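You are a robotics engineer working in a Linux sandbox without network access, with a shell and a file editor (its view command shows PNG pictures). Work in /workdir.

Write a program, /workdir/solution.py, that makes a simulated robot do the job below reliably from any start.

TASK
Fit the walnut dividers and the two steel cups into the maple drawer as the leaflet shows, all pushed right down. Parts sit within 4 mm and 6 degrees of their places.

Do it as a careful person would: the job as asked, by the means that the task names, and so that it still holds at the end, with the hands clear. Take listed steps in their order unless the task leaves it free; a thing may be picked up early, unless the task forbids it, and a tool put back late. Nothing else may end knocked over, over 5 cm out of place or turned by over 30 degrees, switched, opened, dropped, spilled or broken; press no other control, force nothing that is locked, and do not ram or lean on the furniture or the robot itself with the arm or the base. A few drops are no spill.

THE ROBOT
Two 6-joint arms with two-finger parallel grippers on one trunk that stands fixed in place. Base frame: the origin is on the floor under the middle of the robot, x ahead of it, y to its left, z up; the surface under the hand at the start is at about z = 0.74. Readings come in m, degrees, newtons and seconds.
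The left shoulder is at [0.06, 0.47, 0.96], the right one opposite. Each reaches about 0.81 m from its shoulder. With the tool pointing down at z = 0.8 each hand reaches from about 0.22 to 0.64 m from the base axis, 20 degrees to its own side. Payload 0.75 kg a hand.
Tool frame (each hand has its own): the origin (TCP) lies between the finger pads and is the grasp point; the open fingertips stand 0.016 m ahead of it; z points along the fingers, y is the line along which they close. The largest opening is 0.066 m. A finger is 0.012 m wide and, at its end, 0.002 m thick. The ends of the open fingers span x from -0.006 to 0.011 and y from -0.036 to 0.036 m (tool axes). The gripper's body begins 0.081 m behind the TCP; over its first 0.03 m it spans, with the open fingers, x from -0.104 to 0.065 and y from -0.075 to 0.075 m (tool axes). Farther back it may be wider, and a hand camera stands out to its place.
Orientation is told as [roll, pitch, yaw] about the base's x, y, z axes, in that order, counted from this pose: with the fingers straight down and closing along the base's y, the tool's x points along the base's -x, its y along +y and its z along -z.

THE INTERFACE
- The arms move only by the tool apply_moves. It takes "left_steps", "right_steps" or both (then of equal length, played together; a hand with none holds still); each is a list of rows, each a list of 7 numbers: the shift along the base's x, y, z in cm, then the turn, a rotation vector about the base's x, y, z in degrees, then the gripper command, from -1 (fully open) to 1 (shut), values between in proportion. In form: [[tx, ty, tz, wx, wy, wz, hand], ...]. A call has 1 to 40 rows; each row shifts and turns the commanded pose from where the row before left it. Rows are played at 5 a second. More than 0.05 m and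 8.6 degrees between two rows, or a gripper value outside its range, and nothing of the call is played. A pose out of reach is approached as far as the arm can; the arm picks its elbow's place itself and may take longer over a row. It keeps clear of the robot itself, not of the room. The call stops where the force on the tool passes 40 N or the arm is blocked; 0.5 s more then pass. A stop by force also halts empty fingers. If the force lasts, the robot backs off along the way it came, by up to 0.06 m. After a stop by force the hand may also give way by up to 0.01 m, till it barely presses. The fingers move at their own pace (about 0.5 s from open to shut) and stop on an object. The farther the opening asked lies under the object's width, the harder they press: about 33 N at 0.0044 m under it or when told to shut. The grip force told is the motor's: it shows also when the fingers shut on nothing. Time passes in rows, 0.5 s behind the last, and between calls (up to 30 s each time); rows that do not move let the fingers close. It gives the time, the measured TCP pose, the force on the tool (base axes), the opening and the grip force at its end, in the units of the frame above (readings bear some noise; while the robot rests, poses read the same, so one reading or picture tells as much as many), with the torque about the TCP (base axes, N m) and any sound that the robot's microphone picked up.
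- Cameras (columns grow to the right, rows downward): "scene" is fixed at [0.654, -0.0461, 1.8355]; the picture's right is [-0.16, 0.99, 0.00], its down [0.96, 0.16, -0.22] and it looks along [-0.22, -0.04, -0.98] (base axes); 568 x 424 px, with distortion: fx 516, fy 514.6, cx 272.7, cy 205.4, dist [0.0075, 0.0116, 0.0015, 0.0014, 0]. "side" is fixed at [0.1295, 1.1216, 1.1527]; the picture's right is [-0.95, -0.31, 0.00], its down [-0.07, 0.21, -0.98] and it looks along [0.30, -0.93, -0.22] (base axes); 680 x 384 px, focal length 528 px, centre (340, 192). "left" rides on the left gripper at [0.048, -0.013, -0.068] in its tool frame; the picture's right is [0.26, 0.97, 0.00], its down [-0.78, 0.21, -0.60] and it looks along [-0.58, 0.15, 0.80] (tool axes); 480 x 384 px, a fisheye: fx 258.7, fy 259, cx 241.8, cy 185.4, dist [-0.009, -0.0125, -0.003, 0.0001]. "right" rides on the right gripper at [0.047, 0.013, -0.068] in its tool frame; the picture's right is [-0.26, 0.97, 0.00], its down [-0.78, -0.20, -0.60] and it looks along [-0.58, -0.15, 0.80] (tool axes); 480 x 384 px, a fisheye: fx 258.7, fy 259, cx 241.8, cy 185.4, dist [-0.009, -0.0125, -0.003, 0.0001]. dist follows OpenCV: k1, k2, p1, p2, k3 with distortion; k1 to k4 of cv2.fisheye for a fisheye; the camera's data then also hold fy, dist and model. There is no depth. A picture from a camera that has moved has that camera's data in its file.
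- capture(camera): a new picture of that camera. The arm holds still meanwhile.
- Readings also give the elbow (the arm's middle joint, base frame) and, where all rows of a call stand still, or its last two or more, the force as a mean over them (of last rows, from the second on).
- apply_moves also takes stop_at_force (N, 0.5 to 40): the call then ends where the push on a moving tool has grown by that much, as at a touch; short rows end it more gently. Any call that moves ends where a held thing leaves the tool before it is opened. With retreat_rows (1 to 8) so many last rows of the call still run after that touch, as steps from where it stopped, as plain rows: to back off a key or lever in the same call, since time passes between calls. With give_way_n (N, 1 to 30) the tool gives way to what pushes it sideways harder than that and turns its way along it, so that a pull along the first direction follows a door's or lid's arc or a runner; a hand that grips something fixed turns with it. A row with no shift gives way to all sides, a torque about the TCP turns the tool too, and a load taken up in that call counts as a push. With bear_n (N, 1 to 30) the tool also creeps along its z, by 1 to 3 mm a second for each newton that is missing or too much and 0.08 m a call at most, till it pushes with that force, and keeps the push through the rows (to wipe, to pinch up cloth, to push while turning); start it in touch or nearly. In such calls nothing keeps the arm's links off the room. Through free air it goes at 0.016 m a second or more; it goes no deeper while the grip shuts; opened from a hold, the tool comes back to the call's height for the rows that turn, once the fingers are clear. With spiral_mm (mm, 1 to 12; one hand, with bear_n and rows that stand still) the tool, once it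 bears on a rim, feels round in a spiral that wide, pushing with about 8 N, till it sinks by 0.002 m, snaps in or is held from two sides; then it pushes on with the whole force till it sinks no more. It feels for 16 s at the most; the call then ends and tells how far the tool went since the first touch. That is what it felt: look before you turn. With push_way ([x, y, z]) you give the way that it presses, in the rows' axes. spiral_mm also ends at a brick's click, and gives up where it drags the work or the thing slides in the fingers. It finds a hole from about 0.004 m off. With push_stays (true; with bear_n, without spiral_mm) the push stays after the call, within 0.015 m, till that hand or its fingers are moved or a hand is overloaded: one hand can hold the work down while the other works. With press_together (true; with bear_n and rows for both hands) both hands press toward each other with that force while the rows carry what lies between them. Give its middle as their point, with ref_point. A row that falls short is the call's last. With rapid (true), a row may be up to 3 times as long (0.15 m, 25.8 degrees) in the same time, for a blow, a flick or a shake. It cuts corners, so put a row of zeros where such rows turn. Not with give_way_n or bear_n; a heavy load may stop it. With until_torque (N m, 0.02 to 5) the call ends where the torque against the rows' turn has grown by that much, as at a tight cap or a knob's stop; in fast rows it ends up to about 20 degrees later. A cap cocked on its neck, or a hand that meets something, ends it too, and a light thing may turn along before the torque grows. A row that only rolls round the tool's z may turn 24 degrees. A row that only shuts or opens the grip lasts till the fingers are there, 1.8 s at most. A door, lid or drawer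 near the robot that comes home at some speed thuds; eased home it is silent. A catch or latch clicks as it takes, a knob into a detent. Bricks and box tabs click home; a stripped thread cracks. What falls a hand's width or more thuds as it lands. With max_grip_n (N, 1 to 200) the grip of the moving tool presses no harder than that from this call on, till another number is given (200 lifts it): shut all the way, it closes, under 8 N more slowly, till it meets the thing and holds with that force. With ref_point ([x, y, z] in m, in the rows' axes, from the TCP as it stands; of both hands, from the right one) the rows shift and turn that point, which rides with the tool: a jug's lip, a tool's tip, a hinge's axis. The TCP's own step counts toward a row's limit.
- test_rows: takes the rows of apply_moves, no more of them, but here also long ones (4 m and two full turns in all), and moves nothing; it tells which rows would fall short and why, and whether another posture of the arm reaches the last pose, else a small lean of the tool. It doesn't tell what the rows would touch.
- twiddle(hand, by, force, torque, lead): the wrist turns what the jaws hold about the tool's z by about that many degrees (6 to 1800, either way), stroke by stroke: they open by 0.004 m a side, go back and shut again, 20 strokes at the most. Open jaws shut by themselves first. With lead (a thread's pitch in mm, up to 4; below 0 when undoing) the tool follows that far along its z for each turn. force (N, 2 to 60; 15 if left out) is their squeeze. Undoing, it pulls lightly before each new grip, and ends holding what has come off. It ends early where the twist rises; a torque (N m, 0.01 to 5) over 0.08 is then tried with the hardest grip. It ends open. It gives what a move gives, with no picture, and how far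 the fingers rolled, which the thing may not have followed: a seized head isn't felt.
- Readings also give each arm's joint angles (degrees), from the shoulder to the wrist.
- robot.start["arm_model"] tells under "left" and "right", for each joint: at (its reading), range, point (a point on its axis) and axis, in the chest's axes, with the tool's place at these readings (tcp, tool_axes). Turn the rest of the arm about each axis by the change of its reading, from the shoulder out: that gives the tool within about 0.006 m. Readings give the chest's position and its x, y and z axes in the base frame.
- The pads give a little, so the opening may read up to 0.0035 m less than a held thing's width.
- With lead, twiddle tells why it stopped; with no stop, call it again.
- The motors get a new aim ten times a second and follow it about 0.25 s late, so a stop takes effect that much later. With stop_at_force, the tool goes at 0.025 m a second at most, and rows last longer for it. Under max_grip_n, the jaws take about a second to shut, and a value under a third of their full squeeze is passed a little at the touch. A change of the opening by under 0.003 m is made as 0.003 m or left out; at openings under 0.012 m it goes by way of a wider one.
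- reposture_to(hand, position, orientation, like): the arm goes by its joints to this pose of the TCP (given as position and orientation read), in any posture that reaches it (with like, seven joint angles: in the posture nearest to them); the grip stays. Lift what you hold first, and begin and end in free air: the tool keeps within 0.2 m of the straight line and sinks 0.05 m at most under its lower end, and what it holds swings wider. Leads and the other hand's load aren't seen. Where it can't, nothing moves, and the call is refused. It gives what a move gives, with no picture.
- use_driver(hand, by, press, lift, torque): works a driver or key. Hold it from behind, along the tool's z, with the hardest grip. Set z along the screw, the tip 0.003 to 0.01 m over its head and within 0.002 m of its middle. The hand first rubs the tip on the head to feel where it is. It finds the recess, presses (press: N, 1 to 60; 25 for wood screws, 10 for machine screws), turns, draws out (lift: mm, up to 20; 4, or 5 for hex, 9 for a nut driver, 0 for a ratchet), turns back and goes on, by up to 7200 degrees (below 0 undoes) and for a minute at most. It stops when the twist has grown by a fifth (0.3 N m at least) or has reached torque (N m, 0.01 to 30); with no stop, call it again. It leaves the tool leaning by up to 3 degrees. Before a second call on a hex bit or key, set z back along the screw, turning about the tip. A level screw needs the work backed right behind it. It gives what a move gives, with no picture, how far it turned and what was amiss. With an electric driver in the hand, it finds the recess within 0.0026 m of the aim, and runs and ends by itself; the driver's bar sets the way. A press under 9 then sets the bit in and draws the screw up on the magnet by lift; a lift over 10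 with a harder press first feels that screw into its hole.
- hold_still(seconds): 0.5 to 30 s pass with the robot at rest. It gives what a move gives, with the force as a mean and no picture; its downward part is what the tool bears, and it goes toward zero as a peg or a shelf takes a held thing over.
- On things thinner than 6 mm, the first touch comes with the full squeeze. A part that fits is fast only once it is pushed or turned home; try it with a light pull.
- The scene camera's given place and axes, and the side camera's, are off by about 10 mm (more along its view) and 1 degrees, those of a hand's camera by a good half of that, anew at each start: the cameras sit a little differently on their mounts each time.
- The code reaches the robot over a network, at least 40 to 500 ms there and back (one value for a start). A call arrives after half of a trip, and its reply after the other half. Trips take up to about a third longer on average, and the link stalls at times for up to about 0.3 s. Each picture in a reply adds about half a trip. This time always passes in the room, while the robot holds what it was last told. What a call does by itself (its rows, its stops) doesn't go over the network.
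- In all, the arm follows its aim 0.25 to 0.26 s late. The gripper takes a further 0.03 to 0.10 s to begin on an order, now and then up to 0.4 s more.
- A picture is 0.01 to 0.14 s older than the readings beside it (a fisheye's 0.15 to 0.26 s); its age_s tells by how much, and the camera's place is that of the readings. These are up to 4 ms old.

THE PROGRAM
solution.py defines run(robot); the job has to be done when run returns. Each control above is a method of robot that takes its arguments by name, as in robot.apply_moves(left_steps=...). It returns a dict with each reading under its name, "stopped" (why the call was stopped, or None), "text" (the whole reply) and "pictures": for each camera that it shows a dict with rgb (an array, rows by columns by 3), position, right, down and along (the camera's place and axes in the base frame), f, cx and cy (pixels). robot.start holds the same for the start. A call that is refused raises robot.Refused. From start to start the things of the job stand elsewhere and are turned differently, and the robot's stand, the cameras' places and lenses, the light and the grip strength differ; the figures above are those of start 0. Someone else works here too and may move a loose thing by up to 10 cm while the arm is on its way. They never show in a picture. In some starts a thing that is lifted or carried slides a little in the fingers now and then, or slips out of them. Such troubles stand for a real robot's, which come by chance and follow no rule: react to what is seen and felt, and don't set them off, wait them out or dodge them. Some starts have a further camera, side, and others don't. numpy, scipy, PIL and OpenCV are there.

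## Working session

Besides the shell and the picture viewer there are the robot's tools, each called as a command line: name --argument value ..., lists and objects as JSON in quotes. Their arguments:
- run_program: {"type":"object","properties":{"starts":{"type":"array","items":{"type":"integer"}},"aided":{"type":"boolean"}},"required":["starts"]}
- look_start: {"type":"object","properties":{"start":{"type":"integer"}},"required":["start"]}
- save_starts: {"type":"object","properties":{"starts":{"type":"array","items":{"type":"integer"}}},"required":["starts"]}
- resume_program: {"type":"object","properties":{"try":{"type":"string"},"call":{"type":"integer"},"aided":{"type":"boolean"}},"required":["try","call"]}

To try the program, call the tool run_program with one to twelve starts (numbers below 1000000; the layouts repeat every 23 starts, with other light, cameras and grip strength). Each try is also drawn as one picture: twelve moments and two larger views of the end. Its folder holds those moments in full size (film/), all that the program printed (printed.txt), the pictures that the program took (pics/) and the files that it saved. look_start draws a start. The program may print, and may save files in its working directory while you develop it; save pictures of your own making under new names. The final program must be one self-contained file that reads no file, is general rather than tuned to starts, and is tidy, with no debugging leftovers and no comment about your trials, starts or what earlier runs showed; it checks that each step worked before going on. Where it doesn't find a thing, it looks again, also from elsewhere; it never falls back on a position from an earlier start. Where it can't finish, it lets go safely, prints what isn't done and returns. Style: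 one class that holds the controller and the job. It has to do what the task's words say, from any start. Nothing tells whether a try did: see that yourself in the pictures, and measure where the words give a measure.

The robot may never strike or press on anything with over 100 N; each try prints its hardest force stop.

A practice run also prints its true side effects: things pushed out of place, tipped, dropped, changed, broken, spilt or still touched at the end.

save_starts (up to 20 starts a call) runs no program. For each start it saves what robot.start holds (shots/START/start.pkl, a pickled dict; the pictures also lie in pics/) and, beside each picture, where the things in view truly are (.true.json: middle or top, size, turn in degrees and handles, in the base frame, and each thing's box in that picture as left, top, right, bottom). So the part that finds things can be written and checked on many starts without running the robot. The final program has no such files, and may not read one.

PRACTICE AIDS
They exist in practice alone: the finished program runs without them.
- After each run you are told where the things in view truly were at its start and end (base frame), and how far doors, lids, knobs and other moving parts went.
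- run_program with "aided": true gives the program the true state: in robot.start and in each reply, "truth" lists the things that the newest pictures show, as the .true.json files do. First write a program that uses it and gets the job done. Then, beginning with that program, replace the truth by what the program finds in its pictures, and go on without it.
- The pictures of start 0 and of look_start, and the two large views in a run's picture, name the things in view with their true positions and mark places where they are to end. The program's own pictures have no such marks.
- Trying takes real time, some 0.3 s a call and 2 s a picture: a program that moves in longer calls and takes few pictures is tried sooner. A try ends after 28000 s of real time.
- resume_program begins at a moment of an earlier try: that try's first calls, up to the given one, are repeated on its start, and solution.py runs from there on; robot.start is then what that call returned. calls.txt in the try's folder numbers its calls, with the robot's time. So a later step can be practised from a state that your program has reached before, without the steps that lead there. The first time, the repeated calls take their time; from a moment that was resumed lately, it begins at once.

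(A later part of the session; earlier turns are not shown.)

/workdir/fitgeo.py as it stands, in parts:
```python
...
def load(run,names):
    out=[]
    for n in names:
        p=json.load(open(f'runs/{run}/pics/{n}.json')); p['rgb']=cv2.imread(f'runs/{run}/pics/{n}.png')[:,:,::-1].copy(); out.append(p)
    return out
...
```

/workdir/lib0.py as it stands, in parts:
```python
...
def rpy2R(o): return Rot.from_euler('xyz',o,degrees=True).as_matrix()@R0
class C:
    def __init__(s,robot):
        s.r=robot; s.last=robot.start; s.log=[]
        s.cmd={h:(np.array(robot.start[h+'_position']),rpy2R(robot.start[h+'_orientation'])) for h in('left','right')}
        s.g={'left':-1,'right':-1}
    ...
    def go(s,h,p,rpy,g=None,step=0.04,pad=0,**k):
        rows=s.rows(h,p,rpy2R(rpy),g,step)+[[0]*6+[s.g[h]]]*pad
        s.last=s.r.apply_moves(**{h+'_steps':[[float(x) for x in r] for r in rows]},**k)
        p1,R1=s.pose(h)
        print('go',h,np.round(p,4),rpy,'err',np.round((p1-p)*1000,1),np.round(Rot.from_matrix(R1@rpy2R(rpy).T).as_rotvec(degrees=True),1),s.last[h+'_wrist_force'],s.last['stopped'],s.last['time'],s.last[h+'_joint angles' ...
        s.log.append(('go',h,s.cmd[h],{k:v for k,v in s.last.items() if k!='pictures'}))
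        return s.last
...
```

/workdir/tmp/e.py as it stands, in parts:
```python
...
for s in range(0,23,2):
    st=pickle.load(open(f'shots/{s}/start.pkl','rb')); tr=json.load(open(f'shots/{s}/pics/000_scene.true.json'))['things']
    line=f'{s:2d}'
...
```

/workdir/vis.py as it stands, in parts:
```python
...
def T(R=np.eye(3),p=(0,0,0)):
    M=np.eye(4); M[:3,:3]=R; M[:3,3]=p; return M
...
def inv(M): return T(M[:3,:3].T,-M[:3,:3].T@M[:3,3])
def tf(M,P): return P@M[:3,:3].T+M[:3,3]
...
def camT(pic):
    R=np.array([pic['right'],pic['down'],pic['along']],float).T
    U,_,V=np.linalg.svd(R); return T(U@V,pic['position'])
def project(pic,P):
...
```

View /workdir/tmp/m.png

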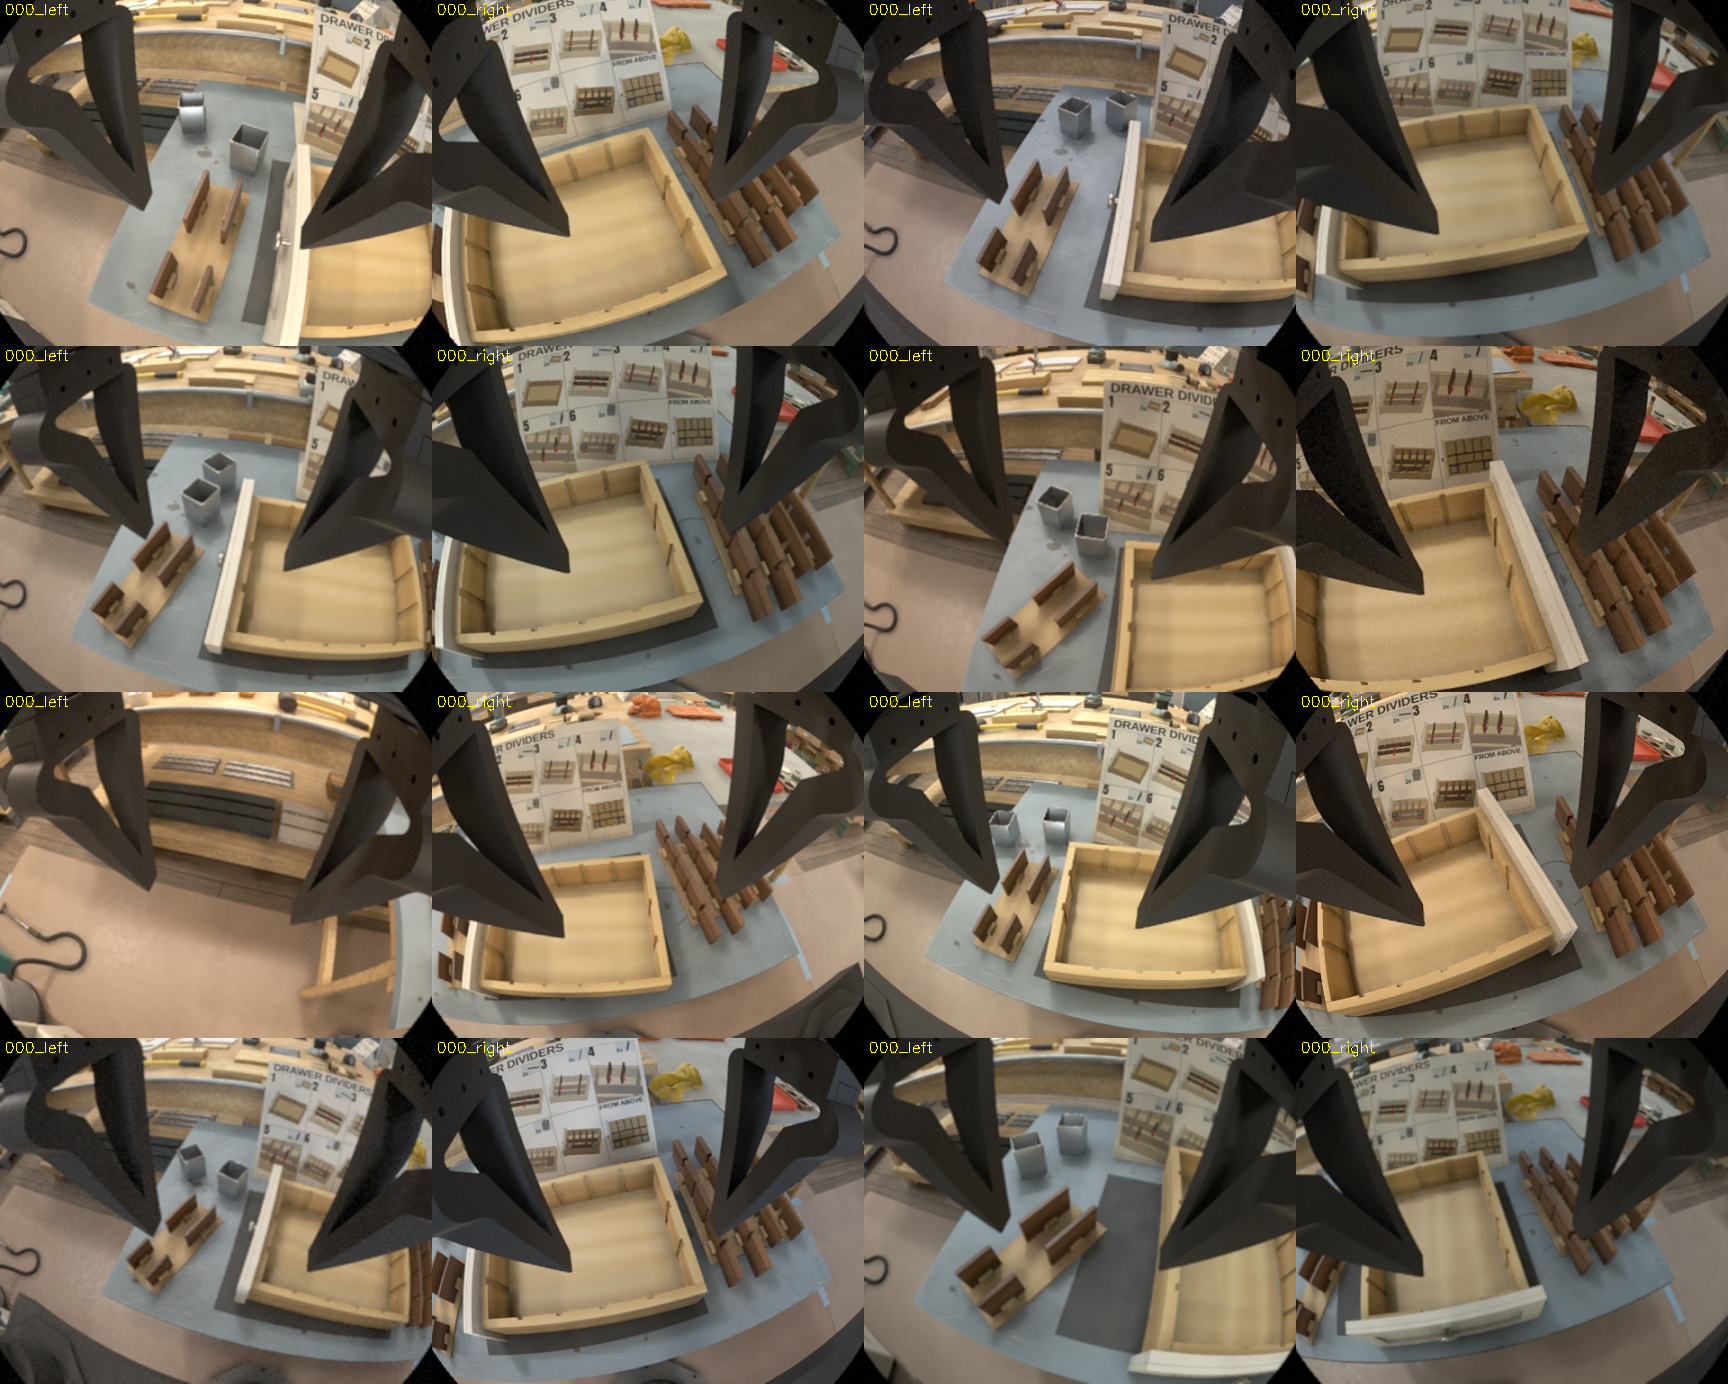

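```bash
cd /workdir; cat > tmp/f.py <<'E'
import sys; sys.path.insert(0,'/workdir')
from vis import *; import pickle
from lib0 import rpy2R
from scipy.optimize import minimize, least_squares
np.set_printoptions(suppress=True,precision=4,linewidth=160)
caps=[l for run in('004','005') for l in pickle.load(open(f'runs/{run}_start8/log.pkl','rb')) if l[0]=='cap' and l[1] in('left','right')]
groups={}
for l in caps: groups.setdefault((l[1],round(l[3][l[1]+'_finger_gap'],2)),[]).append(l)
ims=[]
for k,ls in groups.items():
    h=k[0]; m=np.max([cv2.GaussianBlur(l[2]['rgb'].astype(np.float32),(0,0),.7).max(2) for l in ls],0)
    X=np.mean([inv(T(rpy2R(l[3][h+'_orientation']),l[3][h+'_position']))@camT(l[2]) for l in ls],0)
    print(k,len(ls),X[:3,3],X[:3,:3].T.ravel(), ls[0][2]['f'])
    im=cv2.cvtColor(cv2.resize(np.clip(m*1.5,0,255).astype(np.uint8),None,fx=1.5,fy=1.5),cv2.COLOR_GRAY2BGR)
    for v in range(0,480,40): im[::5,int(v*1.5)]=(0,255,0); cv2.putText(im,str(v),(int(v*1.5),12),0,.4,(0,0,255))
    for v in range(0,384,40): im[int(v*1.5),::5]=(0,255,0); cv2.putText(im,str(v),(0,int(v*1.5)),0,.4,(0,0,255))
    if k in(('right',0.),('right',.07)): ims.append(im)
for s in (0,1,2):
    st=pickle.load(open(f'shots/{s}/start.pkl','rb'))
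    for h in('left','right'):
        p=st['pictures'][h]; X=inv(T(rpy2R(st[h+'_orientation']),st[h+'_position']))@camT(p); print(s,h,X[:3,3],X[:3,2],p['f'],p['cx'],p['cy'])
cv2.imwrite('tmp/m.png',np.hstack(ims))
E
python3 tmp/f.py
```

```text
('right', 0.0) 8 [ 0.0475  0.0121 -0.0675] [-0.2553  0.9669  0.     -0.7755 -0.2048 -0.5972 -0.5774 -0.1525  0.8021] 258.7
('right', 0.03) 1 [ 0.0482  0.0129 -0.0671] [-0.2557  0.9668  0.0024 -0.7761 -0.2038 -0.5968 -0.5764 -0.1544  0.8024] 258.7
('right', 0.07) 12 [ 0.0478  0.0129 -0.0673] [-0.2557  0.9667  0.0006 -0.776  -0.2049 -0.5965 -0.5766 -0.1531  0.8026] 258.7
('left', 0.0) 2 [ 0.0468 -0.0119 -0.0688] [ 0.256   0.9667  0.0012 -0.7758  0.2062 -0.5963 -0.5766  0.1517  0.8028] 258.7
('left', 0.07) 6 [ 0.0475 -0.0125 -0.0689] [ 0.2563  0.9666  0.0004 -0.7755  0.2058 -0.5969 -0.5771  0.1527  0.8023] 258.7
('left', 0.03) 2 [ 0.0472 -0.0123 -0.0692] [ 0.2564  0.9666  0.     -0.7749  0.2056 -0.5978 -0.5778  0.1533  0.8017] 258.7
0 left [ 0.0469 -0.0127 -0.0689] [-0.5771  0.152   0.8024] 258.7 241.8 185.4
0 right [ 0.0477  0.0132 -0.0675] [-0.5768 -0.1529  0.8025] 258.7 241.8 185.4
1 left [ 0.0472 -0.013  -0.0692] [-0.5772  0.153   0.8021] 258.7 241.8 185.4
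1 right [ 0.0478  0.0133 -0.0673] [-0.5771 -0.1533  0.8022] 258.7 241.8 185.4
2 left [ 0.0472 -0.0116 -0.0687] [-0.5772  0.1529  0.8021] 258.7 241.8 185.4
2 right [ 0.0478  0.0124 -0.0672] [-0.5762 -0.1528  0.8029] 258.7 241.8 185.4
```

View /workdir/tmp/m.png

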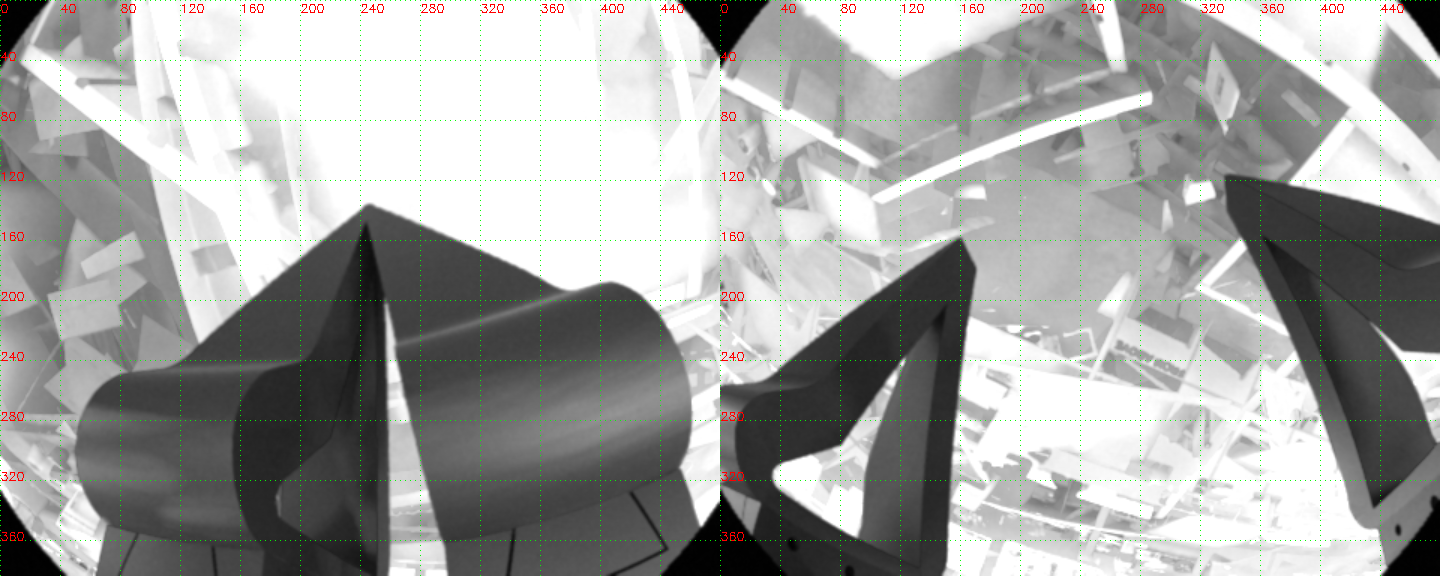

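```bash
cd /workdir; cat > tmp/g.py <<'E'
import sys; sys.path.insert(0,'/workdir')
from vis import *; import pickle
from lib0 import rpy2R
from scipy.optimize import least_squares
np.set_printoptions(suppress=True,precision=1,linewidth=160)
caps=[l for run in('004','005') for l in pickle.load(open(f'runs/{run}_start8/log.pkl','rb')) if l[0]=='cap' and l[1] in('left','right')]
groups={}
for l in caps: groups.setdefault((l[1],round(l[3][l[1]+'_finger_gap'],2)),[]).append(l)
data=[]
for k,ls in groups.items():
    h=k[0]; m=np.max([cv2.GaussianBlur(l[2]['rgb'].astype(np.float32),(0,0),.7).max(2) for l in ls],0)
    X=np.mean([inv(T(rpy2R(l[3][h+'_orientation']),l[3][h+'_position']))@camT(l[2]) for l in ls],0)
    if len(ls)>=6 or k==('right',.03): data.append((h,ls[0][3][h+'_finger_gap'],ls[0][2],X,m))
# mm: A outer tip corner, A2 inner, B far tip corner, C outer edge end, D inner far edge end, knuckle cx,cz,r,y
def hulls(x):
    A=x[0:3];B=x[3:6];C=x[6:9];D=x[9:12];kx,kz,kr,ky=x[12:16]
    blade=np.array([A,[A[0],0,A[2]],B,C,[C[0],D[1],C[2]],D,[D[0],C[1],D[2]]])
    a=np.arange(12)*np.pi/6
    kn=np.array([[kx+kr*np.cos(t),y,kz+kr*np.sin(t)] for t in a for y in(D[1],ky)])
    return blade/1000,kn/1000
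def edgepts(x):
    A=x[0:3];B=x[3:6];C=x[6:9];D=x[9:12]; f=np.linspace(.05,.9,14)[:,None]
    return [A+(C-A)*f,B+(D-B)*f,np.array([A[0],0,A[2]])+(B-[A[0],0,A[2]])*np.linspace(.25,.75,4)[:,None]]
x=np.array([7,1.2,16,-3,0,16,24,22,-36,-22,8,-45,22,-48,10,24.])
R=[d for d in data if d[0]=='right']; cl=[d for d in R if d[1]<.01][0]; op=[d for d in R if d[1]>.06][0]
def pr(d,P,side,t): return project(d[2],tf(inv(T(p=t/1000)@d[3]),(P*[1,side,1]+[0,side*d[1]*500,0])/1000))
def dist(d,P,Q,side,t,uv):
    c=pr(d,P+(Q-P)*np.linspace(-.1,1.5,300)[:,None],side,t); i=np.clip(np.linalg.norm(c-uv,axis=1).argmin(),1,298); e=c[i+1]-c[i-1]; e/=np.linalg.norm(e); v=uv-c[i]; return e[0]*v[1]-e[1]*v[0]
def res(z):
    x=z[:16];t=z[16:];A=x[0:3];B=x[3:6];C=x[6:9];D=x[9:12]
    r=[*(pr(op,A,-1,t)-[159.5,157.5]),*(pr(op,A,1,t)-[338,116]),*(pr(op,B,-1,t)-[170,179]),*(pr(op,B,1,t)-[338,141]),*(pr(cl,A,-1,t)-[243.5,137.5]),*(pr(cl,A,1,t)-[250,136.5])]
    r+=[dist(cl,A,C,-1,t,np.array([120,241])),dist(cl,A,C,1,t,np.array([378,194])),dist(op,A,C,-1,t,np.array([40,251])),dist(op,A,C,1,t,np.array([478,149])),dist(op,A,C,-1,t,np.array([100,199]))]
    r+=[dist(op,B,D,-1,t,np.array([153,340])),dist(op,B,D,1,t,np.array([418,335])),dist(op,B,D,1,t,np.array([383,245]))]
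    kx,kz,kr,ky=x[12:16]; a=np.linspace(0,2*np.pi,200); circ=np.c_[kx+kr*np.cos(a),0*a+ky,kz+kr*np.sin(a)]
    for d,side,uvs in((cl,-1,[(80,249),(51,298),(66,342)]),(cl,1,[(408,188),(448,222),(461,270)])):
        c=pr(d,circ,side,t)
        for uv in uvs: r.append(np.linalg.norm(c-uv,axis=1).min()*.5)
    r+=[(A[2]-16)*5,(C[2]+36),(D[2]+45),(A[0]+B[0]-4),B[1]*2,*(.05*(x-x0))]
    return r
x0=x.copy(); s=least_squares(res,np.r_[x,0,0,0],diff_step=None,x_scale=1); print(s.x,s.fun[:26])
x=s.x[:16];t=s.x[16:]; ims=[]
for d in R:
    im=cv2.cvtColor(np.clip(d[4]*1.5,0,255).astype(np.uint8),cv2.COLOR_GRAY2BGR)
    for side in(-1,1):
        for H in hulls(x):
            H=H*1000; P=(H[:,None,None]+(H[None,:,None]-H[:,None,None])*np.linspace(0,1,6)[None,None,:,None]).reshape(-1,3)
            cv2.polylines(im,[cv2.convexHull(pr(d,P,side,t).round().astype(np.int32))],True,(0,255,0))
    ims.append(im)
cv2.imwrite('tmp/m.png',np.hstack(ims))
E
python3 tmp/g.py
```

```text
[  6.5   1.1  16.   -2.4  -0.4  14.4  16.9  22.6 -36.  -25.9   6.1 -45.   17.1 -51.1   9.   24.8  -2.2  -3.8   0.5] [-0.   1.4  0.3  1.4  0.8 -0.3 -0.3  0.7  0.5 -1.6  0.2 -2.  -0.2  0.5 -3.9 -4.1  0.4 -0.  -1.9  3.5  0.2  0.8  0.6  0.3  0.7  0.8]
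```

View /workdir/tmp/m.png

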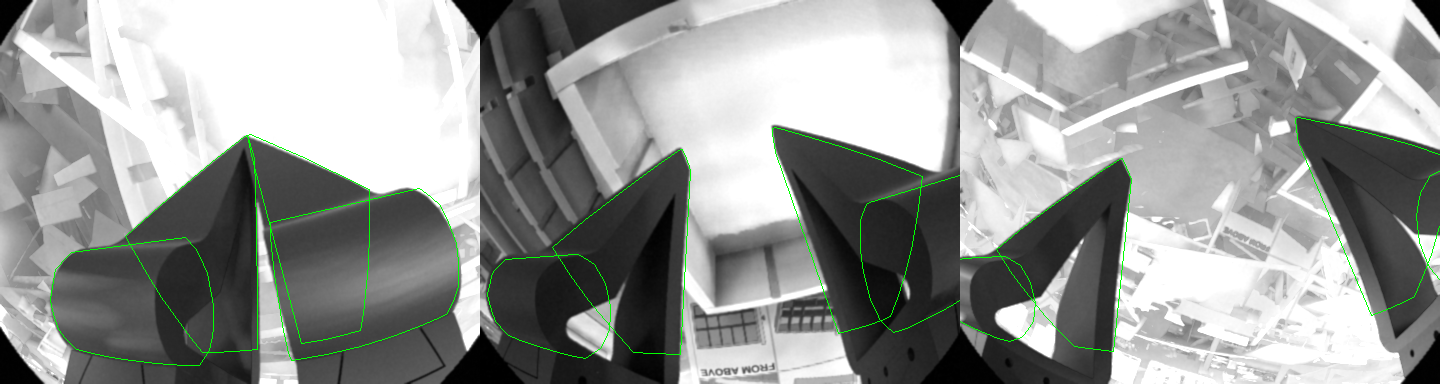

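```bash
cd /workdir; cat > core.py <<'E'
from types import SimpleNamespace as Record

import cv2
import numpy as np
from scipy.ndimage import gaussian_filter1d
from scipy.spatial.transform import Rotation

MM = 1e-3
DEG = np.pi / 180
AIR, MAPLE, WALNUT, PAINT, STEEL = range(5)


def frame(rotation=np.eye(3), position=(0, 0, 0)):
    pose = np.eye(4)
    pose[:3, :3], pose[:3, 3] = rotation, position
    return pose


def shift(x=0.0, y=0.0, z=0.0):
    return frame(position=(x, y, z))


def turn(x=0.0, y=0.0, z=0.0):
    return frame(cv2.Rodrigues(np.array([x, y, z], float))[0])


def inverse(pose):
    return frame(pose[:3, :3].T, -pose[:3, :3].T @ pose[:3, 3])


def apply(pose, points):
    return points @ pose[:3, :3].T + pose[:3, 3]


def rotvec(rotation):
    return Rotation.from_matrix(rotation).as_rotvec()


def motion(twist, pivot):
    """The rigid motion that turns about pivot by twist[3:] and shifts it by twist[:3]."""
    return shift(*(pivot + twist[:3])) @ turn(*twist[3:]) @ shift(*-pivot)


def twist_of(move, pivot):
    return np.r_[apply(move, pivot) - pivot, rotvec(move[:3, :3])]


def carry(pose, pivot):
    """Maps a twist in the axes of pose, about its origin, to base axes about pivot."""
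    matrix = np.kron(np.eye(2), pose[:3, :3])
    matrix[:3, 3:] = np.cross(pose[:3, :3].T, pivot - pose[:3, 3]).T
    return matrix


def spread(pose, pivot, shifts, turns):
    """Covariance of a twist about pivot, from deviations in mm and degrees in the axes of pose."""
    scaled = carry(pose, pivot) * np.r_[np.ones(3) * shifts * MM, np.ones(3) * turns * DEG]
    return scaled @ scaled.T


def ramp(value, low, high):
    return np.clip((value - low) / (high - low), 0, 1)


def project(picture, points):
    """Pixels of points that are given in the camera's axes."""
    x, y, z = np.moveaxis(points, -1, 0)
    k = picture.get("dist", np.zeros(5))
    if picture.get("model") == "fisheye":
        radius = np.hypot(x, y) + 1e-12
        angle = np.minimum(np.arctan2(radius, z), 1.5)
        gain = angle * np.polyval([*k[3::-1], 1], angle ** 2) / radius
        a, b = x * gain, y * gain
    else:
        x, y = x / np.maximum(z, MM), y / np.maximum(z, MM)
        square = np.minimum(x * x + y * y, 2)
        gain = np.polyval([k[4], k[1], k[0], 1], square)
        a = x * gain + 2 * k[2] * x * y + k[3] * (square + 2 * x * x)
        b = y * gain + k[2] * (square + 2 * y * y) + 2 * k[3] * x * y
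    return np.stack([picture["f"] * a + picture["cx"],
                     picture.get("fy", picture["f"]) * b + picture["cy"]], -1)


def solid(blocks, cuts=()):
    """Boxes, edge points and edge directions of blocks minus cuts (x0, x1, y0, y1, z0, z1 in mm)."""
    boxes = np.array([*blocks, *cuts], float) * MM
    grid = [np.unique(boxes[:, 2 * a:2 * a + 2]) for a in range(3)]
    filled = np.zeros([len(g) + 1 for g in grid], bool)
    for i, box in enumerate(boxes):
        cells = [slice(*np.searchsorted(grid[a], box[2 * a:2 * a + 2]) + 1) for a in range(3)]
        filled[tuple(cells)] = i < len(blocks)
    points, ways, labels, ranks = [], [], [], []
    for a in range(3):
        b, c = (a + 1) % 3, (a + 2) % 3
        cell = filled.transpose(a, b, c)
        code = cell[:, :-1, :-1] + 2 * cell[:, 1:, :-1] + 4 * cell[:, :-1, 1:] + 8 * cell[:, 1:, 1:]
        for j, k in np.ndindex(code.shape[1:]):
            changes = np.flatnonzero(np.diff(code[:, j, k]))
            for first, last in zip(changes, changes[1:]):
                if code[first + 1, j, k] in (1, 2, 4, 8):
                    count = max(1, round((grid[a][last] - grid[a][first]) / (1.5 * MM)))
                    line = np.zeros((count, 3))
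                    line[:, a] = np.linspace(grid[a][first], grid[a][last], 2 * count + 1)[1::2]
                    line[:, b], line[:, c] = grid[b][j], grid[c][k]
                    points.append(line)
                    ways.append(np.tile(np.eye(3)[a], (count, 1)))
                    labels.append(np.full(count, len(labels)))
                    ranks.append(np.arange(count) - count // 2)
    cover, left = [], filled.copy()
    while left.any():
        low = np.argwhere(left)[0]
        high = low + 1
        for a in (2, 0, 1):
            while filled[tuple(map(slice, low, high + np.eye(3, dtype=int)[a]))].all():
                high[a] += 1
        left[tuple(map(slice, low, high))] = False
        cover.append([[grid[a][corner[a] - 1] for a in range(3)] for corner in (low, high)])
    return Record(boxes=np.array(cover), points=np.vstack(points), ways=np.vstack(ways),
                  labels=np.concatenate(labels), ranks=np.concatenate(ranks))


class Eyes:
    def surfaces(self, origin, targets, things):
        """For rays from origin through targets: distance, material, expected shade and face number of the first hit."""
        nearest = np.full(len(targets), np.inf)
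        material, shade, face = np.zeros(len(targets), int), np.zeros(len(targets)), np.zeros(len(targets))
        for number, thing in enumerate(things):
            back = inverse(thing.pose)
            start = apply(back, origin)
            way = apply(back, targets) - start
            slope = 1 / np.where(np.abs(way) < 1e-12, 1e-12, way)
            boxes = thing.shape.boxes
            enter = [(np.where(slope[:, a, None] > 0, boxes[:, 0, a], boxes[:, 1, a]) - start[a]) * slope[:, a, None] for a in range(3)]
            leave = [(np.where(slope[:, a, None] > 0, boxes[:, 1, a], boxes[:, 0, a]) - start[a]) * slope[:, a, None] for a in range(3)]
            near = np.maximum(np.maximum(*enter[:2]), enter[2])
            near[(near > np.minimum(np.minimum(*leave[:2]), leave[2])) | (near < 0)] = np.inf
            box = near.argmin(1)
            rays = np.flatnonzero(near[np.arange(len(box)), box] < nearest)
            nearest[rays] = near[rays, box[rays]]
            axis = np.argmax([e[rays, box[rays]] for e in enter], 0)
            hit = start + way[rays] * nearest[rays, None]
            face[rays] = 10 * number + 3 * axis + 1.5 + hit[np.arange(len(rays)), axis]
            material[rays], shade[rays] = self.finish(thing, hit, np.abs(thing.pose[2, axis]) > 0.7)
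        return nearest, material, shade, face

    def finish(self, thing, hit, upward):
        """Material and rough brightness of points on a thing."""
        x, y, z = np.abs(hit.T) / MM
        if thing.kind == "drawer":
            g = self.geo
            paint = hit[:, 0] / MM < -g['L'] / 2 - g['t'] + 0.01
            groove = (z < g['H'] - 0.01) & (x < g['L'] / 2 + 7) & (y < g['W'] / 2 + 7) & ((x > g['L'] / 2 + 0.01) | (y > g['W'] / 2 + 0.01))
            shade = np.where(groove, 0.4, np.where(upward, np.where(z > 20, 1.0, 0.8), 0.62))
            return np.where(paint, PAINT, MAPLE), np.where(paint, np.where(upward, 1.4, 0.9), shade)
        if thing.kind == "cup":
            return np.full(len(hit), STEEL), np.where(upward & (z > 30), 1.2, 0.4)
        groove = (y < 5.9) & (x < 150) & (thing.kind == "long")
        return np.full(len(hit), WALNUT), np.where(upward & (z > 24), 0.38, np.where(groove, 0.15, 0.21))

    @staticmethod
    def materials(colours):
        """How well colours, scaled so that lit maple has a green of 1, suit each material."""
        logs = np.log(colours + 0.025)
        light, red, yellow = logs[..., 1], logs[..., 0] - logs[..., 1], logs[..., 1] - logs[..., 2]
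        hue = red - 0.6 * yellow
        maple = ramp(yellow, 0.14, 0.27) * ramp(hue, 0.12, 0.03) * ramp(light, -1.9, -1.3)
        walnut = ramp(red, 0.15, 0.26) * ramp(hue, -0.07, 0.02) * ramp(light, -0.2, -0.55)
        paint = ramp(yellow, 0.36, 0.24) * ramp(light, -1.1, -0.7) * ramp(red, -0.09, -0.03)
        steel = ramp(yellow, 0.42, 0.28) * ramp(red, 0.3, 0.2)
        dark = ramp(light, -0.7, -1.0) * ramp(red + yellow, 0.5, 0.35)
        return np.stack([dark, maple, walnut, paint, steel])

    def outline(self, shot, bodies, others, pivot, spacing):
        """The edge points of bodies that the camera should see, and what should lie on either side of them."""
        points = np.vstack([apply(b.pose, b.shape.points) for b in bodies])
        ways = np.vstack([b.shape.ways @ b.pose[:3, :3].T for b in bodies])
        labels = np.concatenate([b.shape.labels + 1000 * i for i, b in enumerate(bodies)])
        ranks = np.concatenate([b.shape.ranks for b in bodies])
        back, origin = inverse(shot.pose), shot.pose[:3, 3]
        pixels = project(shot.picture, apply(back, points))
        tangent = project(shot.picture, apply(back, points + 1.5 * MM * ways)) - pixels
        step = np.linalg.norm(tangent, axis=1) + 1e-9
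        column, row = np.clip(np.round(pixels), 0, np.array(shot.clear.shape[::-1]) - 1).astype(int).T
        keep = shot.clear[row, column] & (step > 0.25) & (ranks % np.clip(np.round(spacing / step), 1, 50) == 0)
        things = [*bodies, *others]
        keep[keep] = self.surfaces(origin, points[keep], things)[0] > 0.998
        points, ways, labels, pixels = points[keep], ways[keep], labels[keep], pixels[keep]
        tangent = tangent[keep] / step[keep, None]
        normal = tangent[:, ::-1] * [-1, 1]
        slope = np.stack([((project(shot.picture, apply(back, points + 1e-5 * e)) - pixels) * normal).sum(1)
                          for e in np.eye(3)], 1) / 1e-5
        across = slope / (slope ** 2).sum(1)[:, None]
        probes = points + np.array([-2.6, -0.3, 0.3, 2.6])[:, None, None] * across
        _, material, shade, face = (v.reshape(4, -1) for v in self.surfaces(origin, probes.reshape(-1, 3), things))
        alone = (np.abs(face[0] - face[1]) < 1e-5) & (np.abs(face[2] - face[3]) < 1e-5)
        real = (material[0] != material[3]) | (np.abs(shade[0] - shade[3]) > 0.05)
        real &= np.abs(face[1] - face[2]) > 1e-5
        edges = Record(points=points, pixels=pixels, tangent=tangent, normal=normal, labels=labels, alone=alone,
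                       jacobian=np.c_[slope, np.cross(points - pivot, slope)],
                       material=material[::3].T, shade=shade[::3].T)
        return Record(**{name: values[real] for name, values in vars(edges).items()})

    def candidates(self, shot, edges, reach):
        """Offsets across each edge point, the strength of fitting picture edges there, and whether the point is hidden."""
        offsets = np.arange(-reach - 3, reach + 3.01, 0.5)
        places = (edges.pixels[:, None, None] + offsets[:, None, None] * edges.normal[:, None, None]
                  + np.arange(-2, 3)[:, None] * edges.tangent[:, None, None]).astype(np.float32)
        places = places.reshape(len(places), -1, 2)
        colours = cv2.remap(shot.image, places, None, cv2.INTER_LINEAR, borderMode=cv2.BORDER_REPLICATE)
        colours = colours.reshape(len(places), len(offsets), 5, 3).mean(2)
        clear = cv2.remap(shot.clear.astype(np.uint8), places[:, 2::5], None, cv2.INTER_NEAREST)
        level = gaussian_filter1d(colours.mean(2), 5, axis=1) + 0.12
        change = np.gradient(colours, 0.5, axis=1)
        bright = change.mean(2)
        tint = np.linalg.norm(change - bright[..., None] * colours / (colours.mean(2, keepdims=True) + 0.02), axis=2)
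        sign = np.sign(edges.shade[:, 1] - edges.shade[:, 0])[:, None]
        open_air = (edges.material == AIR).any(1)[:, None]
        mixed = (edges.material[:, :1] != edges.material[:, 1:])
        response = np.hypot(np.where(open_air, bright, np.maximum(sign * bright, 0)), mixed * tint)
        suits = self.materials(colours)
        rows = np.arange(len(places))
        sides = []
        for side, roll in ((0, 5), (1, -5)):
            own, other = edges.material[:, side], edges.material[:, 1 - side]
            suit = np.where((own == AIR)[:, None], 1 - 0.7 * suits[other, rows] * (other != STEEL)[:, None], suits[own, rows])
            sides.append(np.roll(0.1 + 0.9 * suit, roll, 1))
        before, after = np.roll(response, 1, 1), np.roll(response, -1, 1)
        peak = (response > before) & (response >= after) & (np.abs(offsets) <= reach) & (clear > 0)
        peak &= response > 0.6 * np.maximum(np.roll(response, 4, 1), np.roll(response, -4, 1))
        contrast = (response / level / 0.03) ** 2
        strength = peak * contrast / (1 + contrast) * sides[0] * sides[1]
        exact = offsets + 0.25 * (before - after) / np.minimum(before - 2 * response + after, -1e-9)
        middle = len(offsets) // 2
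        dark = suits[0][:, [middle - 5, middle + 5]] > 0.5
        hidden = (dark & (edges.material != AIR) & (edges.material != STEEL)).any(1)
        return offsets, strength, np.where(peak, exact, 0), hidden

    def search(self, jacobian, offsets, strength, covariance):
        """The twist that puts the most edge points on picture edges, found from many starting guesses."""
        root = np.linalg.cholesky(covariance + 1e-14 * np.eye(len(covariance)))
        moves = jacobian @ root
        products = (moves[:, :, None] * moves[:, None]).reshape(len(moves), -1)
        size, rows = len(root), np.arange(len(moves))
        tables = {}
        for blur in (5.0, 3.0, 1.8, 1.0):
            mass = gaussian_filter1d(strength, 2 * blur, axis=1, mode="constant") * 5 * blur
            pull = gaussian_filter1d(strength * offsets, 2 * blur, axis=1, mode="constant") * 5 * blur / (mass + 1e-9)
            tables[blur] = mass, pull

        def cells(guesses):
            return np.clip(np.round((guesses @ moves.T - offsets[0]) * 2), 0, len(offsets) - 1).astype(int)

        def score(guesses, blur):
            return np.minimum(tables[blur][0][rows, cells(guesses)], 1).sum(1) - 1.5 * (guesses ** 2).sum(1)

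        def settle(guesses, blurs):
            for blur in blurs:
                index = cells(guesses)
                mass, pull = (table[rows, index] for table in tables[blur])
                weight = mass / (mass + 0.25) / (3 * blur) ** 2
                normal = (weight @ products).reshape(-1, size, size) + np.eye(size)
                guesses = np.linalg.solve(normal, ((weight * pull) @ moves)[..., None])[..., 0]
            return guesses

        random = np.random.default_rng(0)
        guesses = random.normal(size=(1500, size))
        guesses = np.vstack([np.zeros(size), guesses[np.argsort(-score(guesses, 3.0))[:120]]])
        guesses = np.vstack([settle(guesses[:40], (5.0, 5.0)), guesses])
        for _ in range(3):
            guesses = settle(guesses, (3.0, 3.0, 1.8, 1.8, 1.8, 1.0, 1.0))
            best = guesses[np.argsort(-score(guesses, 1.0))[:12]]
            subsets = random.random((108, len(moves))) < np.inf
            soft = np.linalg.cholesky(np.linalg.inv(moves.T @ moves / len(moves) / 16 + np.eye(size)))
            guesses = np.vstack([best, np.repeat(best, 9, 0) + random.normal(size=(108, size)) @ soft.T])
        return root @ best[0]

    def track(self, shot, bodies, others, covariance, pivot):
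        """Fits the edges of bodies, as one rigid group, to a picture.

        Gives the motion that the group needs, what the picture alone tells about
        it (information and gradient) and the share of its edges that was found."""
        move = np.eye(4)
        result = Record(move=move, information=np.zeros((6, 6)), evidence=np.zeros(6), share=0.0, count=0)
        prior = np.linalg.inv(covariance)
        for stage in ("wide", "near", 2.5, 1.5, 1.5):
            moved = [Record(**{**vars(b), "pose": move @ b.pose}) for b in bodies]
            edges = self.outline(shot, moved, others, pivot, 7 if isinstance(stage, str) else 4.5)
            if len(edges.pixels) < 8:
                return result
            if isinstance(stage, str):
                scope = covariance if stage == "wide" else np.linalg.inv(
                    prior + edges.jacobian.T @ edges.jacobian / len(edges.pixels) / 25)
                deviation = np.sqrt(((edges.jacobian @ scope) * edges.jacobian).sum(1))
                reach = int(np.clip(2.5 * np.percentile(deviation, 80) + 2, 4, 45))
                offsets, strength, _, _ = self.candidates(shot, edges, reach)
                move = motion(self.search(edges.jacobian, offsets, strength, scope), pivot) @ move
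                continue
            offsets, strength, exact, hidden = self.candidates(shot, edges, 3)
            choice = (strength * np.exp(-0.5 * (exact / stage) ** 2)).argmax(1)
            found, offset = (v[np.arange(len(choice)), choice] for v in (strength, exact))
            _, edge, crowd = np.unique(edges.labels, return_inverse=True, return_counts=True)
            trust = found ** 2 * np.where(edges.alone, 1, 0.15) / (1 + crowd[edge] / 12) / 0.45 ** 2
            so_far, step = twist_of(move, pivot), np.zeros(6)
            for _ in range(4):
                miss = offset - edges.jacobian @ step
                weighted = edges.jacobian.T * trust / (1 + (miss / (0.45 * stage)) ** 2) ** 2
                information = weighted @ edges.jacobian
                step = np.linalg.solve(information + prior, weighted @ offset - prior @ so_far)
            move = motion(step, pivot) @ move
        hit = (found > 0.25) & (np.abs(miss) < 1.0)
        return Record(move=move, information=information, evidence=weighted @ offset + information @ so_far,
                      share=hit.sum() / max((hit | ~hidden).sum(), 1), count=int(hit.sum()),
                      edges=edges, hit=hit, miss=miss, hidden=hidden)

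    def finger_mask(self, picture, mount, gap):
        """Which pixels of a hand camera are free of its fingers and of the lens's rim."""
        height, width = picture["rgb"].shape[:2]
        clear = np.zeros((height, width), np.uint8)
        cv2.circle(clear, (round(picture["cx"]), round(picture["cy"])), round(1.02 * picture["f"]), 1, -1)
        blade = [(6.5, 1.1, 16), (6.5, 0, 16), (-2.4, 0, 14.4), (17, 23, -36), (17, 6, -36), (-26, 6, -45), (-26, 23, -45)]
        knuckle = [(17 + 9 * np.cos(a), y, -51 + 9 * np.sin(a)) for a in np.arange(12) * np.pi / 6 for y in (6, 25)]
        root = [(x, y, z) for x in (-27, 14) for y in (6, 25) for z in (-45, -85)]
        for hull in map(np.array, (blade, knuckle, root)):
            dense = (hull[:, None, None] + (hull - hull[:, None])[:, :, None] * np.linspace(0, 1, 5)[:, None]).reshape(-1, 3)
            for side in (-1, 1):
                pixels = project(picture, apply(inverse(mount), (dense * MM + [0, gap / 2, 0]) * [1, side, 1]))
                cv2.fillConvexPoly(clear, cv2.convexHull(np.round(pixels).astype(np.int32)), 0)
        return cv2.erode(clear, np.ones((9, 9), np.uint8), borderValue=0) > 0

    def fingertip_offset(self, picture, mount, gap, lines):
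        """The shift of a hand camera, in tool axes, that lays the modelled finger edges on the dark ones in its picture."""
        light = np.log(cv2.GaussianBlur(picture["rgb"].astype(np.float32), (0, 0), 0.8).mean(2) + 10)
        ends = (np.array(lines) * MM + [0, gap / 2, 0])[None] * np.array([[1, 1, 1], [1, -1, 1]])[:, None, None]
        ends = ends.reshape(-1, 2, 3)
        way = np.repeat(ends[:, 1] - ends[:, 0], 16, 0)
        points = np.repeat(ends[:, 0], 16, 0) + way * np.tile(np.linspace(0, 1, 16), len(ends))[:, None]
        inward = np.repeat(np.repeat(ends.reshape(2, -1, 3).mean(1), len(lines), 0), 16, 0)
        offset = np.zeros(3)
        for reach, deviation in ((40, 5 * MM), (8, 1.5 * MM), (4, 0.5 * MM)):
            back = inverse(shift(*offset) @ mount)
            pixels = project(picture, apply(back, points))
            normal = (project(picture, apply(back, points + 0.01 * way)) - pixels)[:, ::-1] * [-1, 1]
            normal *= np.sign((normal * (pixels - project(picture, apply(back, inward)))).sum(1))[:, None] / np.linalg.norm(normal, axis=1)[:, None]
            jacobian = np.stack([((project(picture, apply(back, points - 1e-5 * e)) - pixels) * normal).sum(1) for e in np.eye(3)], 1) / 1e-5
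            offsets = np.arange(-reach - 4, reach + 4.01, 0.5)
            profile = cv2.remap(light, (pixels[:, None] + offsets[:, None] * normal[:, None]).astype(np.float32), None,
                                cv2.INTER_LINEAR, borderMode=cv2.BORDER_REPLICATE)
            rise = np.gradient(np.exp(profile), axis=1)
            peak = (rise > np.roll(rise, 1, 1)) & (rise >= np.roll(rise, -1, 1)) & (np.abs(offsets) <= reach)
            strength = peak * ramp(np.roll(profile, -5, 1) - np.roll(profile, 5, 1), 0.1, 0.6) * ramp(np.roll(profile, 6, 1), np.log(90), np.log(60))
            step = self.search(jacobian, offsets, strength, np.eye(3) * deviation ** 2)
            offset += step
        near = np.abs(offsets - (jacobian @ step)[:, None]) <= 1.5
        self.dbg = (pixels + normal * offsets[(strength * (np.abs(offsets) < 4)).argmax(1)][:, None], normal, (strength * (np.abs(offsets) < 4)).max(1))
        return offset, ((strength * near).max(1) > 0.3).mean()
E
cat > tmp/h.py <<'E'
import sys; sys.path.insert(0,'/workdir')
from core import *; import pickle
from vis import camT
from lib0 import rpy2R
from scipy.optimize import least_squares
np.set_printoptions(suppress=True,precision=1,linewidth=160)
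e=Eyes()
A=np.array([6.5,1.1,16]);B=np.array([-2.4,-.4,14.4]);C=np.array([16.9,22.6,-36]);D=np.array([-25.9,6.1,-45])
lines=np.array([[A+(C-A)*.08,A+(C-A)*.6],[B+(D-B)*.08,B+(D-B)*.6]])
data=[]
for s in range(23):
    st=pickle.load(open(f'shots/{s}/start.pkl','rb'))
    for h in('left','right'):
        p=st['pictures'][h]; X=inverse(frame(rpy2R(st[h+'_orientation']),st[h+'_position']))@camT(p); data.append((s,h,p,X))
for it in range(3):
    out=[(*e.fingertip_offset(p,X,.066,lines),e.dbg) for s,h,p,X in data]
    offs=np.array([o[0] for o in out])*1000
    print('share',np.array([o[1] for o in out])*100); print('mean',offs.mean(0),offs[0::2].mean(0),offs[1::2].mean(0),'sd',offs.std(0))
    def res(z):
        ln=z[:12].reshape(2,2,3); of=z[12:].reshape(-1,3); r=[]
        ends=((ln*MM+[0,.033,0])[None]*np.array([[1,1,1],[1,-1,1]])[:,None,None]).reshape(-1,2,3)
        pts=np.repeat(ends[:,0],16,0)+np.repeat(ends[:,1]-ends[:,0],16,0)*np.tile(np.linspace(0,1,16),4)[:,None]
        for (s,h,p,X),o,f in zip(data,out,of):
            r.append(((project(p,apply(inverse(shift(*f*MM)@X),pts))-o[2][0])*o[2][1]).sum(1)*(o[2][2]>.3))
        return np.r_[np.concatenate(r),of.mean(0)*3,(ln-lines).ravel()*.1,(ln-lines)[:,:,2].ravel()*1]
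    z=least_squares(res,np.r_[lines.ravel(),offs.ravel()],loss='soft_l1',f_scale=.5,max_nfev=6); lines=z.x[:12].reshape(2,2,3); print(lines.round(2).tolist(),np.median(abs(z.fun)))
print(offs[16:18], np.array([d[3][:3,3] for d in data[0::2]]).std(0)*1000,np.array([d[3][:3,3] for d in data[0::2]]).mean(0)*1000,np.array([d[3][:3,3] for d in data[1::2]]).mean(0)*1000, set(d[2]['f'] for d in data))
E
time python3 tmp/h.py
```

```text
share [ 76.6  87.5  84.4  71.9  89.1  81.2  84.4  75.   89.1  79.7  85.9  90.6  84.4  89.1  68.8  75.   70.3  81.2  81.2  93.8  76.6  85.9  89.1  79.7  84.4  71.9
  84.4  73.4  89.1  76.6  92.2  76.6  81.2  71.9  96.9  68.8  92.2  96.9  89.1  81.2  93.8  85.9 100.   75.   92.2  82.8]
mean [-1.6 -0.1 -0.5] [-0.7  0.9 -1.4] [-2.5 -1.1  0.4] sd [3.7 3.6 4.1]
[[[8.13, 4.14, 11.87], [13.81, 15.17, -15.19]], [[-4.78, 0.6, 9.63], [-15.46, 3.44, -21.25]]] 0.19139193946928135
share [ 76.6  82.8  84.4  73.4  89.1  82.8  78.1  67.2  87.5  81.2  85.9  90.6  82.8  92.2  65.6  71.9  71.9  82.8  81.2  87.5  76.6  87.5  75.   76.6  82.8  70.3
  82.8  79.7  90.6  81.2  93.8  78.1  82.8  71.9  98.4  68.8  90.6  95.3  85.9  82.8  93.8  87.5 100.   75.   90.6  84.4]
mean [-0.7 -0.1  0.8] [ 0.2  0.9 -0.1] [-1.6 -1.1  1.6] sd [3.8 3.5 4.1]
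[[[8.18, 4.53, 11.88], [13.89, 15.5, -15.2]], [[-4.52, 0.68, 9.61], [-15.25, 3.53, -21.25]]] 0.1326674584787542
share [ 84.4  81.2  81.2  73.4  89.1  82.8  78.1  68.8  87.5  81.2  85.9  89.1  82.8  92.2  67.2  76.6  73.4  79.7  81.2  89.1  76.6  87.5  75.   75.   84.4  68.8
  84.4  81.2  90.6  81.2  92.2  76.6  82.8  71.9  96.9  68.8  92.2  95.3  85.9  79.7  92.2  92.2 100.   75.   92.2  84.4]
mean [-0.4 -0.1  0.5] [ 0.5  0.8 -0.3] [-1.3 -1.   1.3] sd [3.8 3.5 4.2]
[[[8.18, 4.81, 11.88], [13.93, 15.75, -15.21]], [[-4.34, 0.69, 9.61], [-15.13, 3.58, -21.25]]] 0.11972195064383416
[[-2.5  2.  -1.3]
 [-2.1 -3.5  1.2]] [0.7 0.5 0.9] [ 47.3 -12.5 -68.5] [ 47.5  12.6 -67.3] {258.7}
real	0m9.771s
user	0m11.041s
sys	0m0.316s
```

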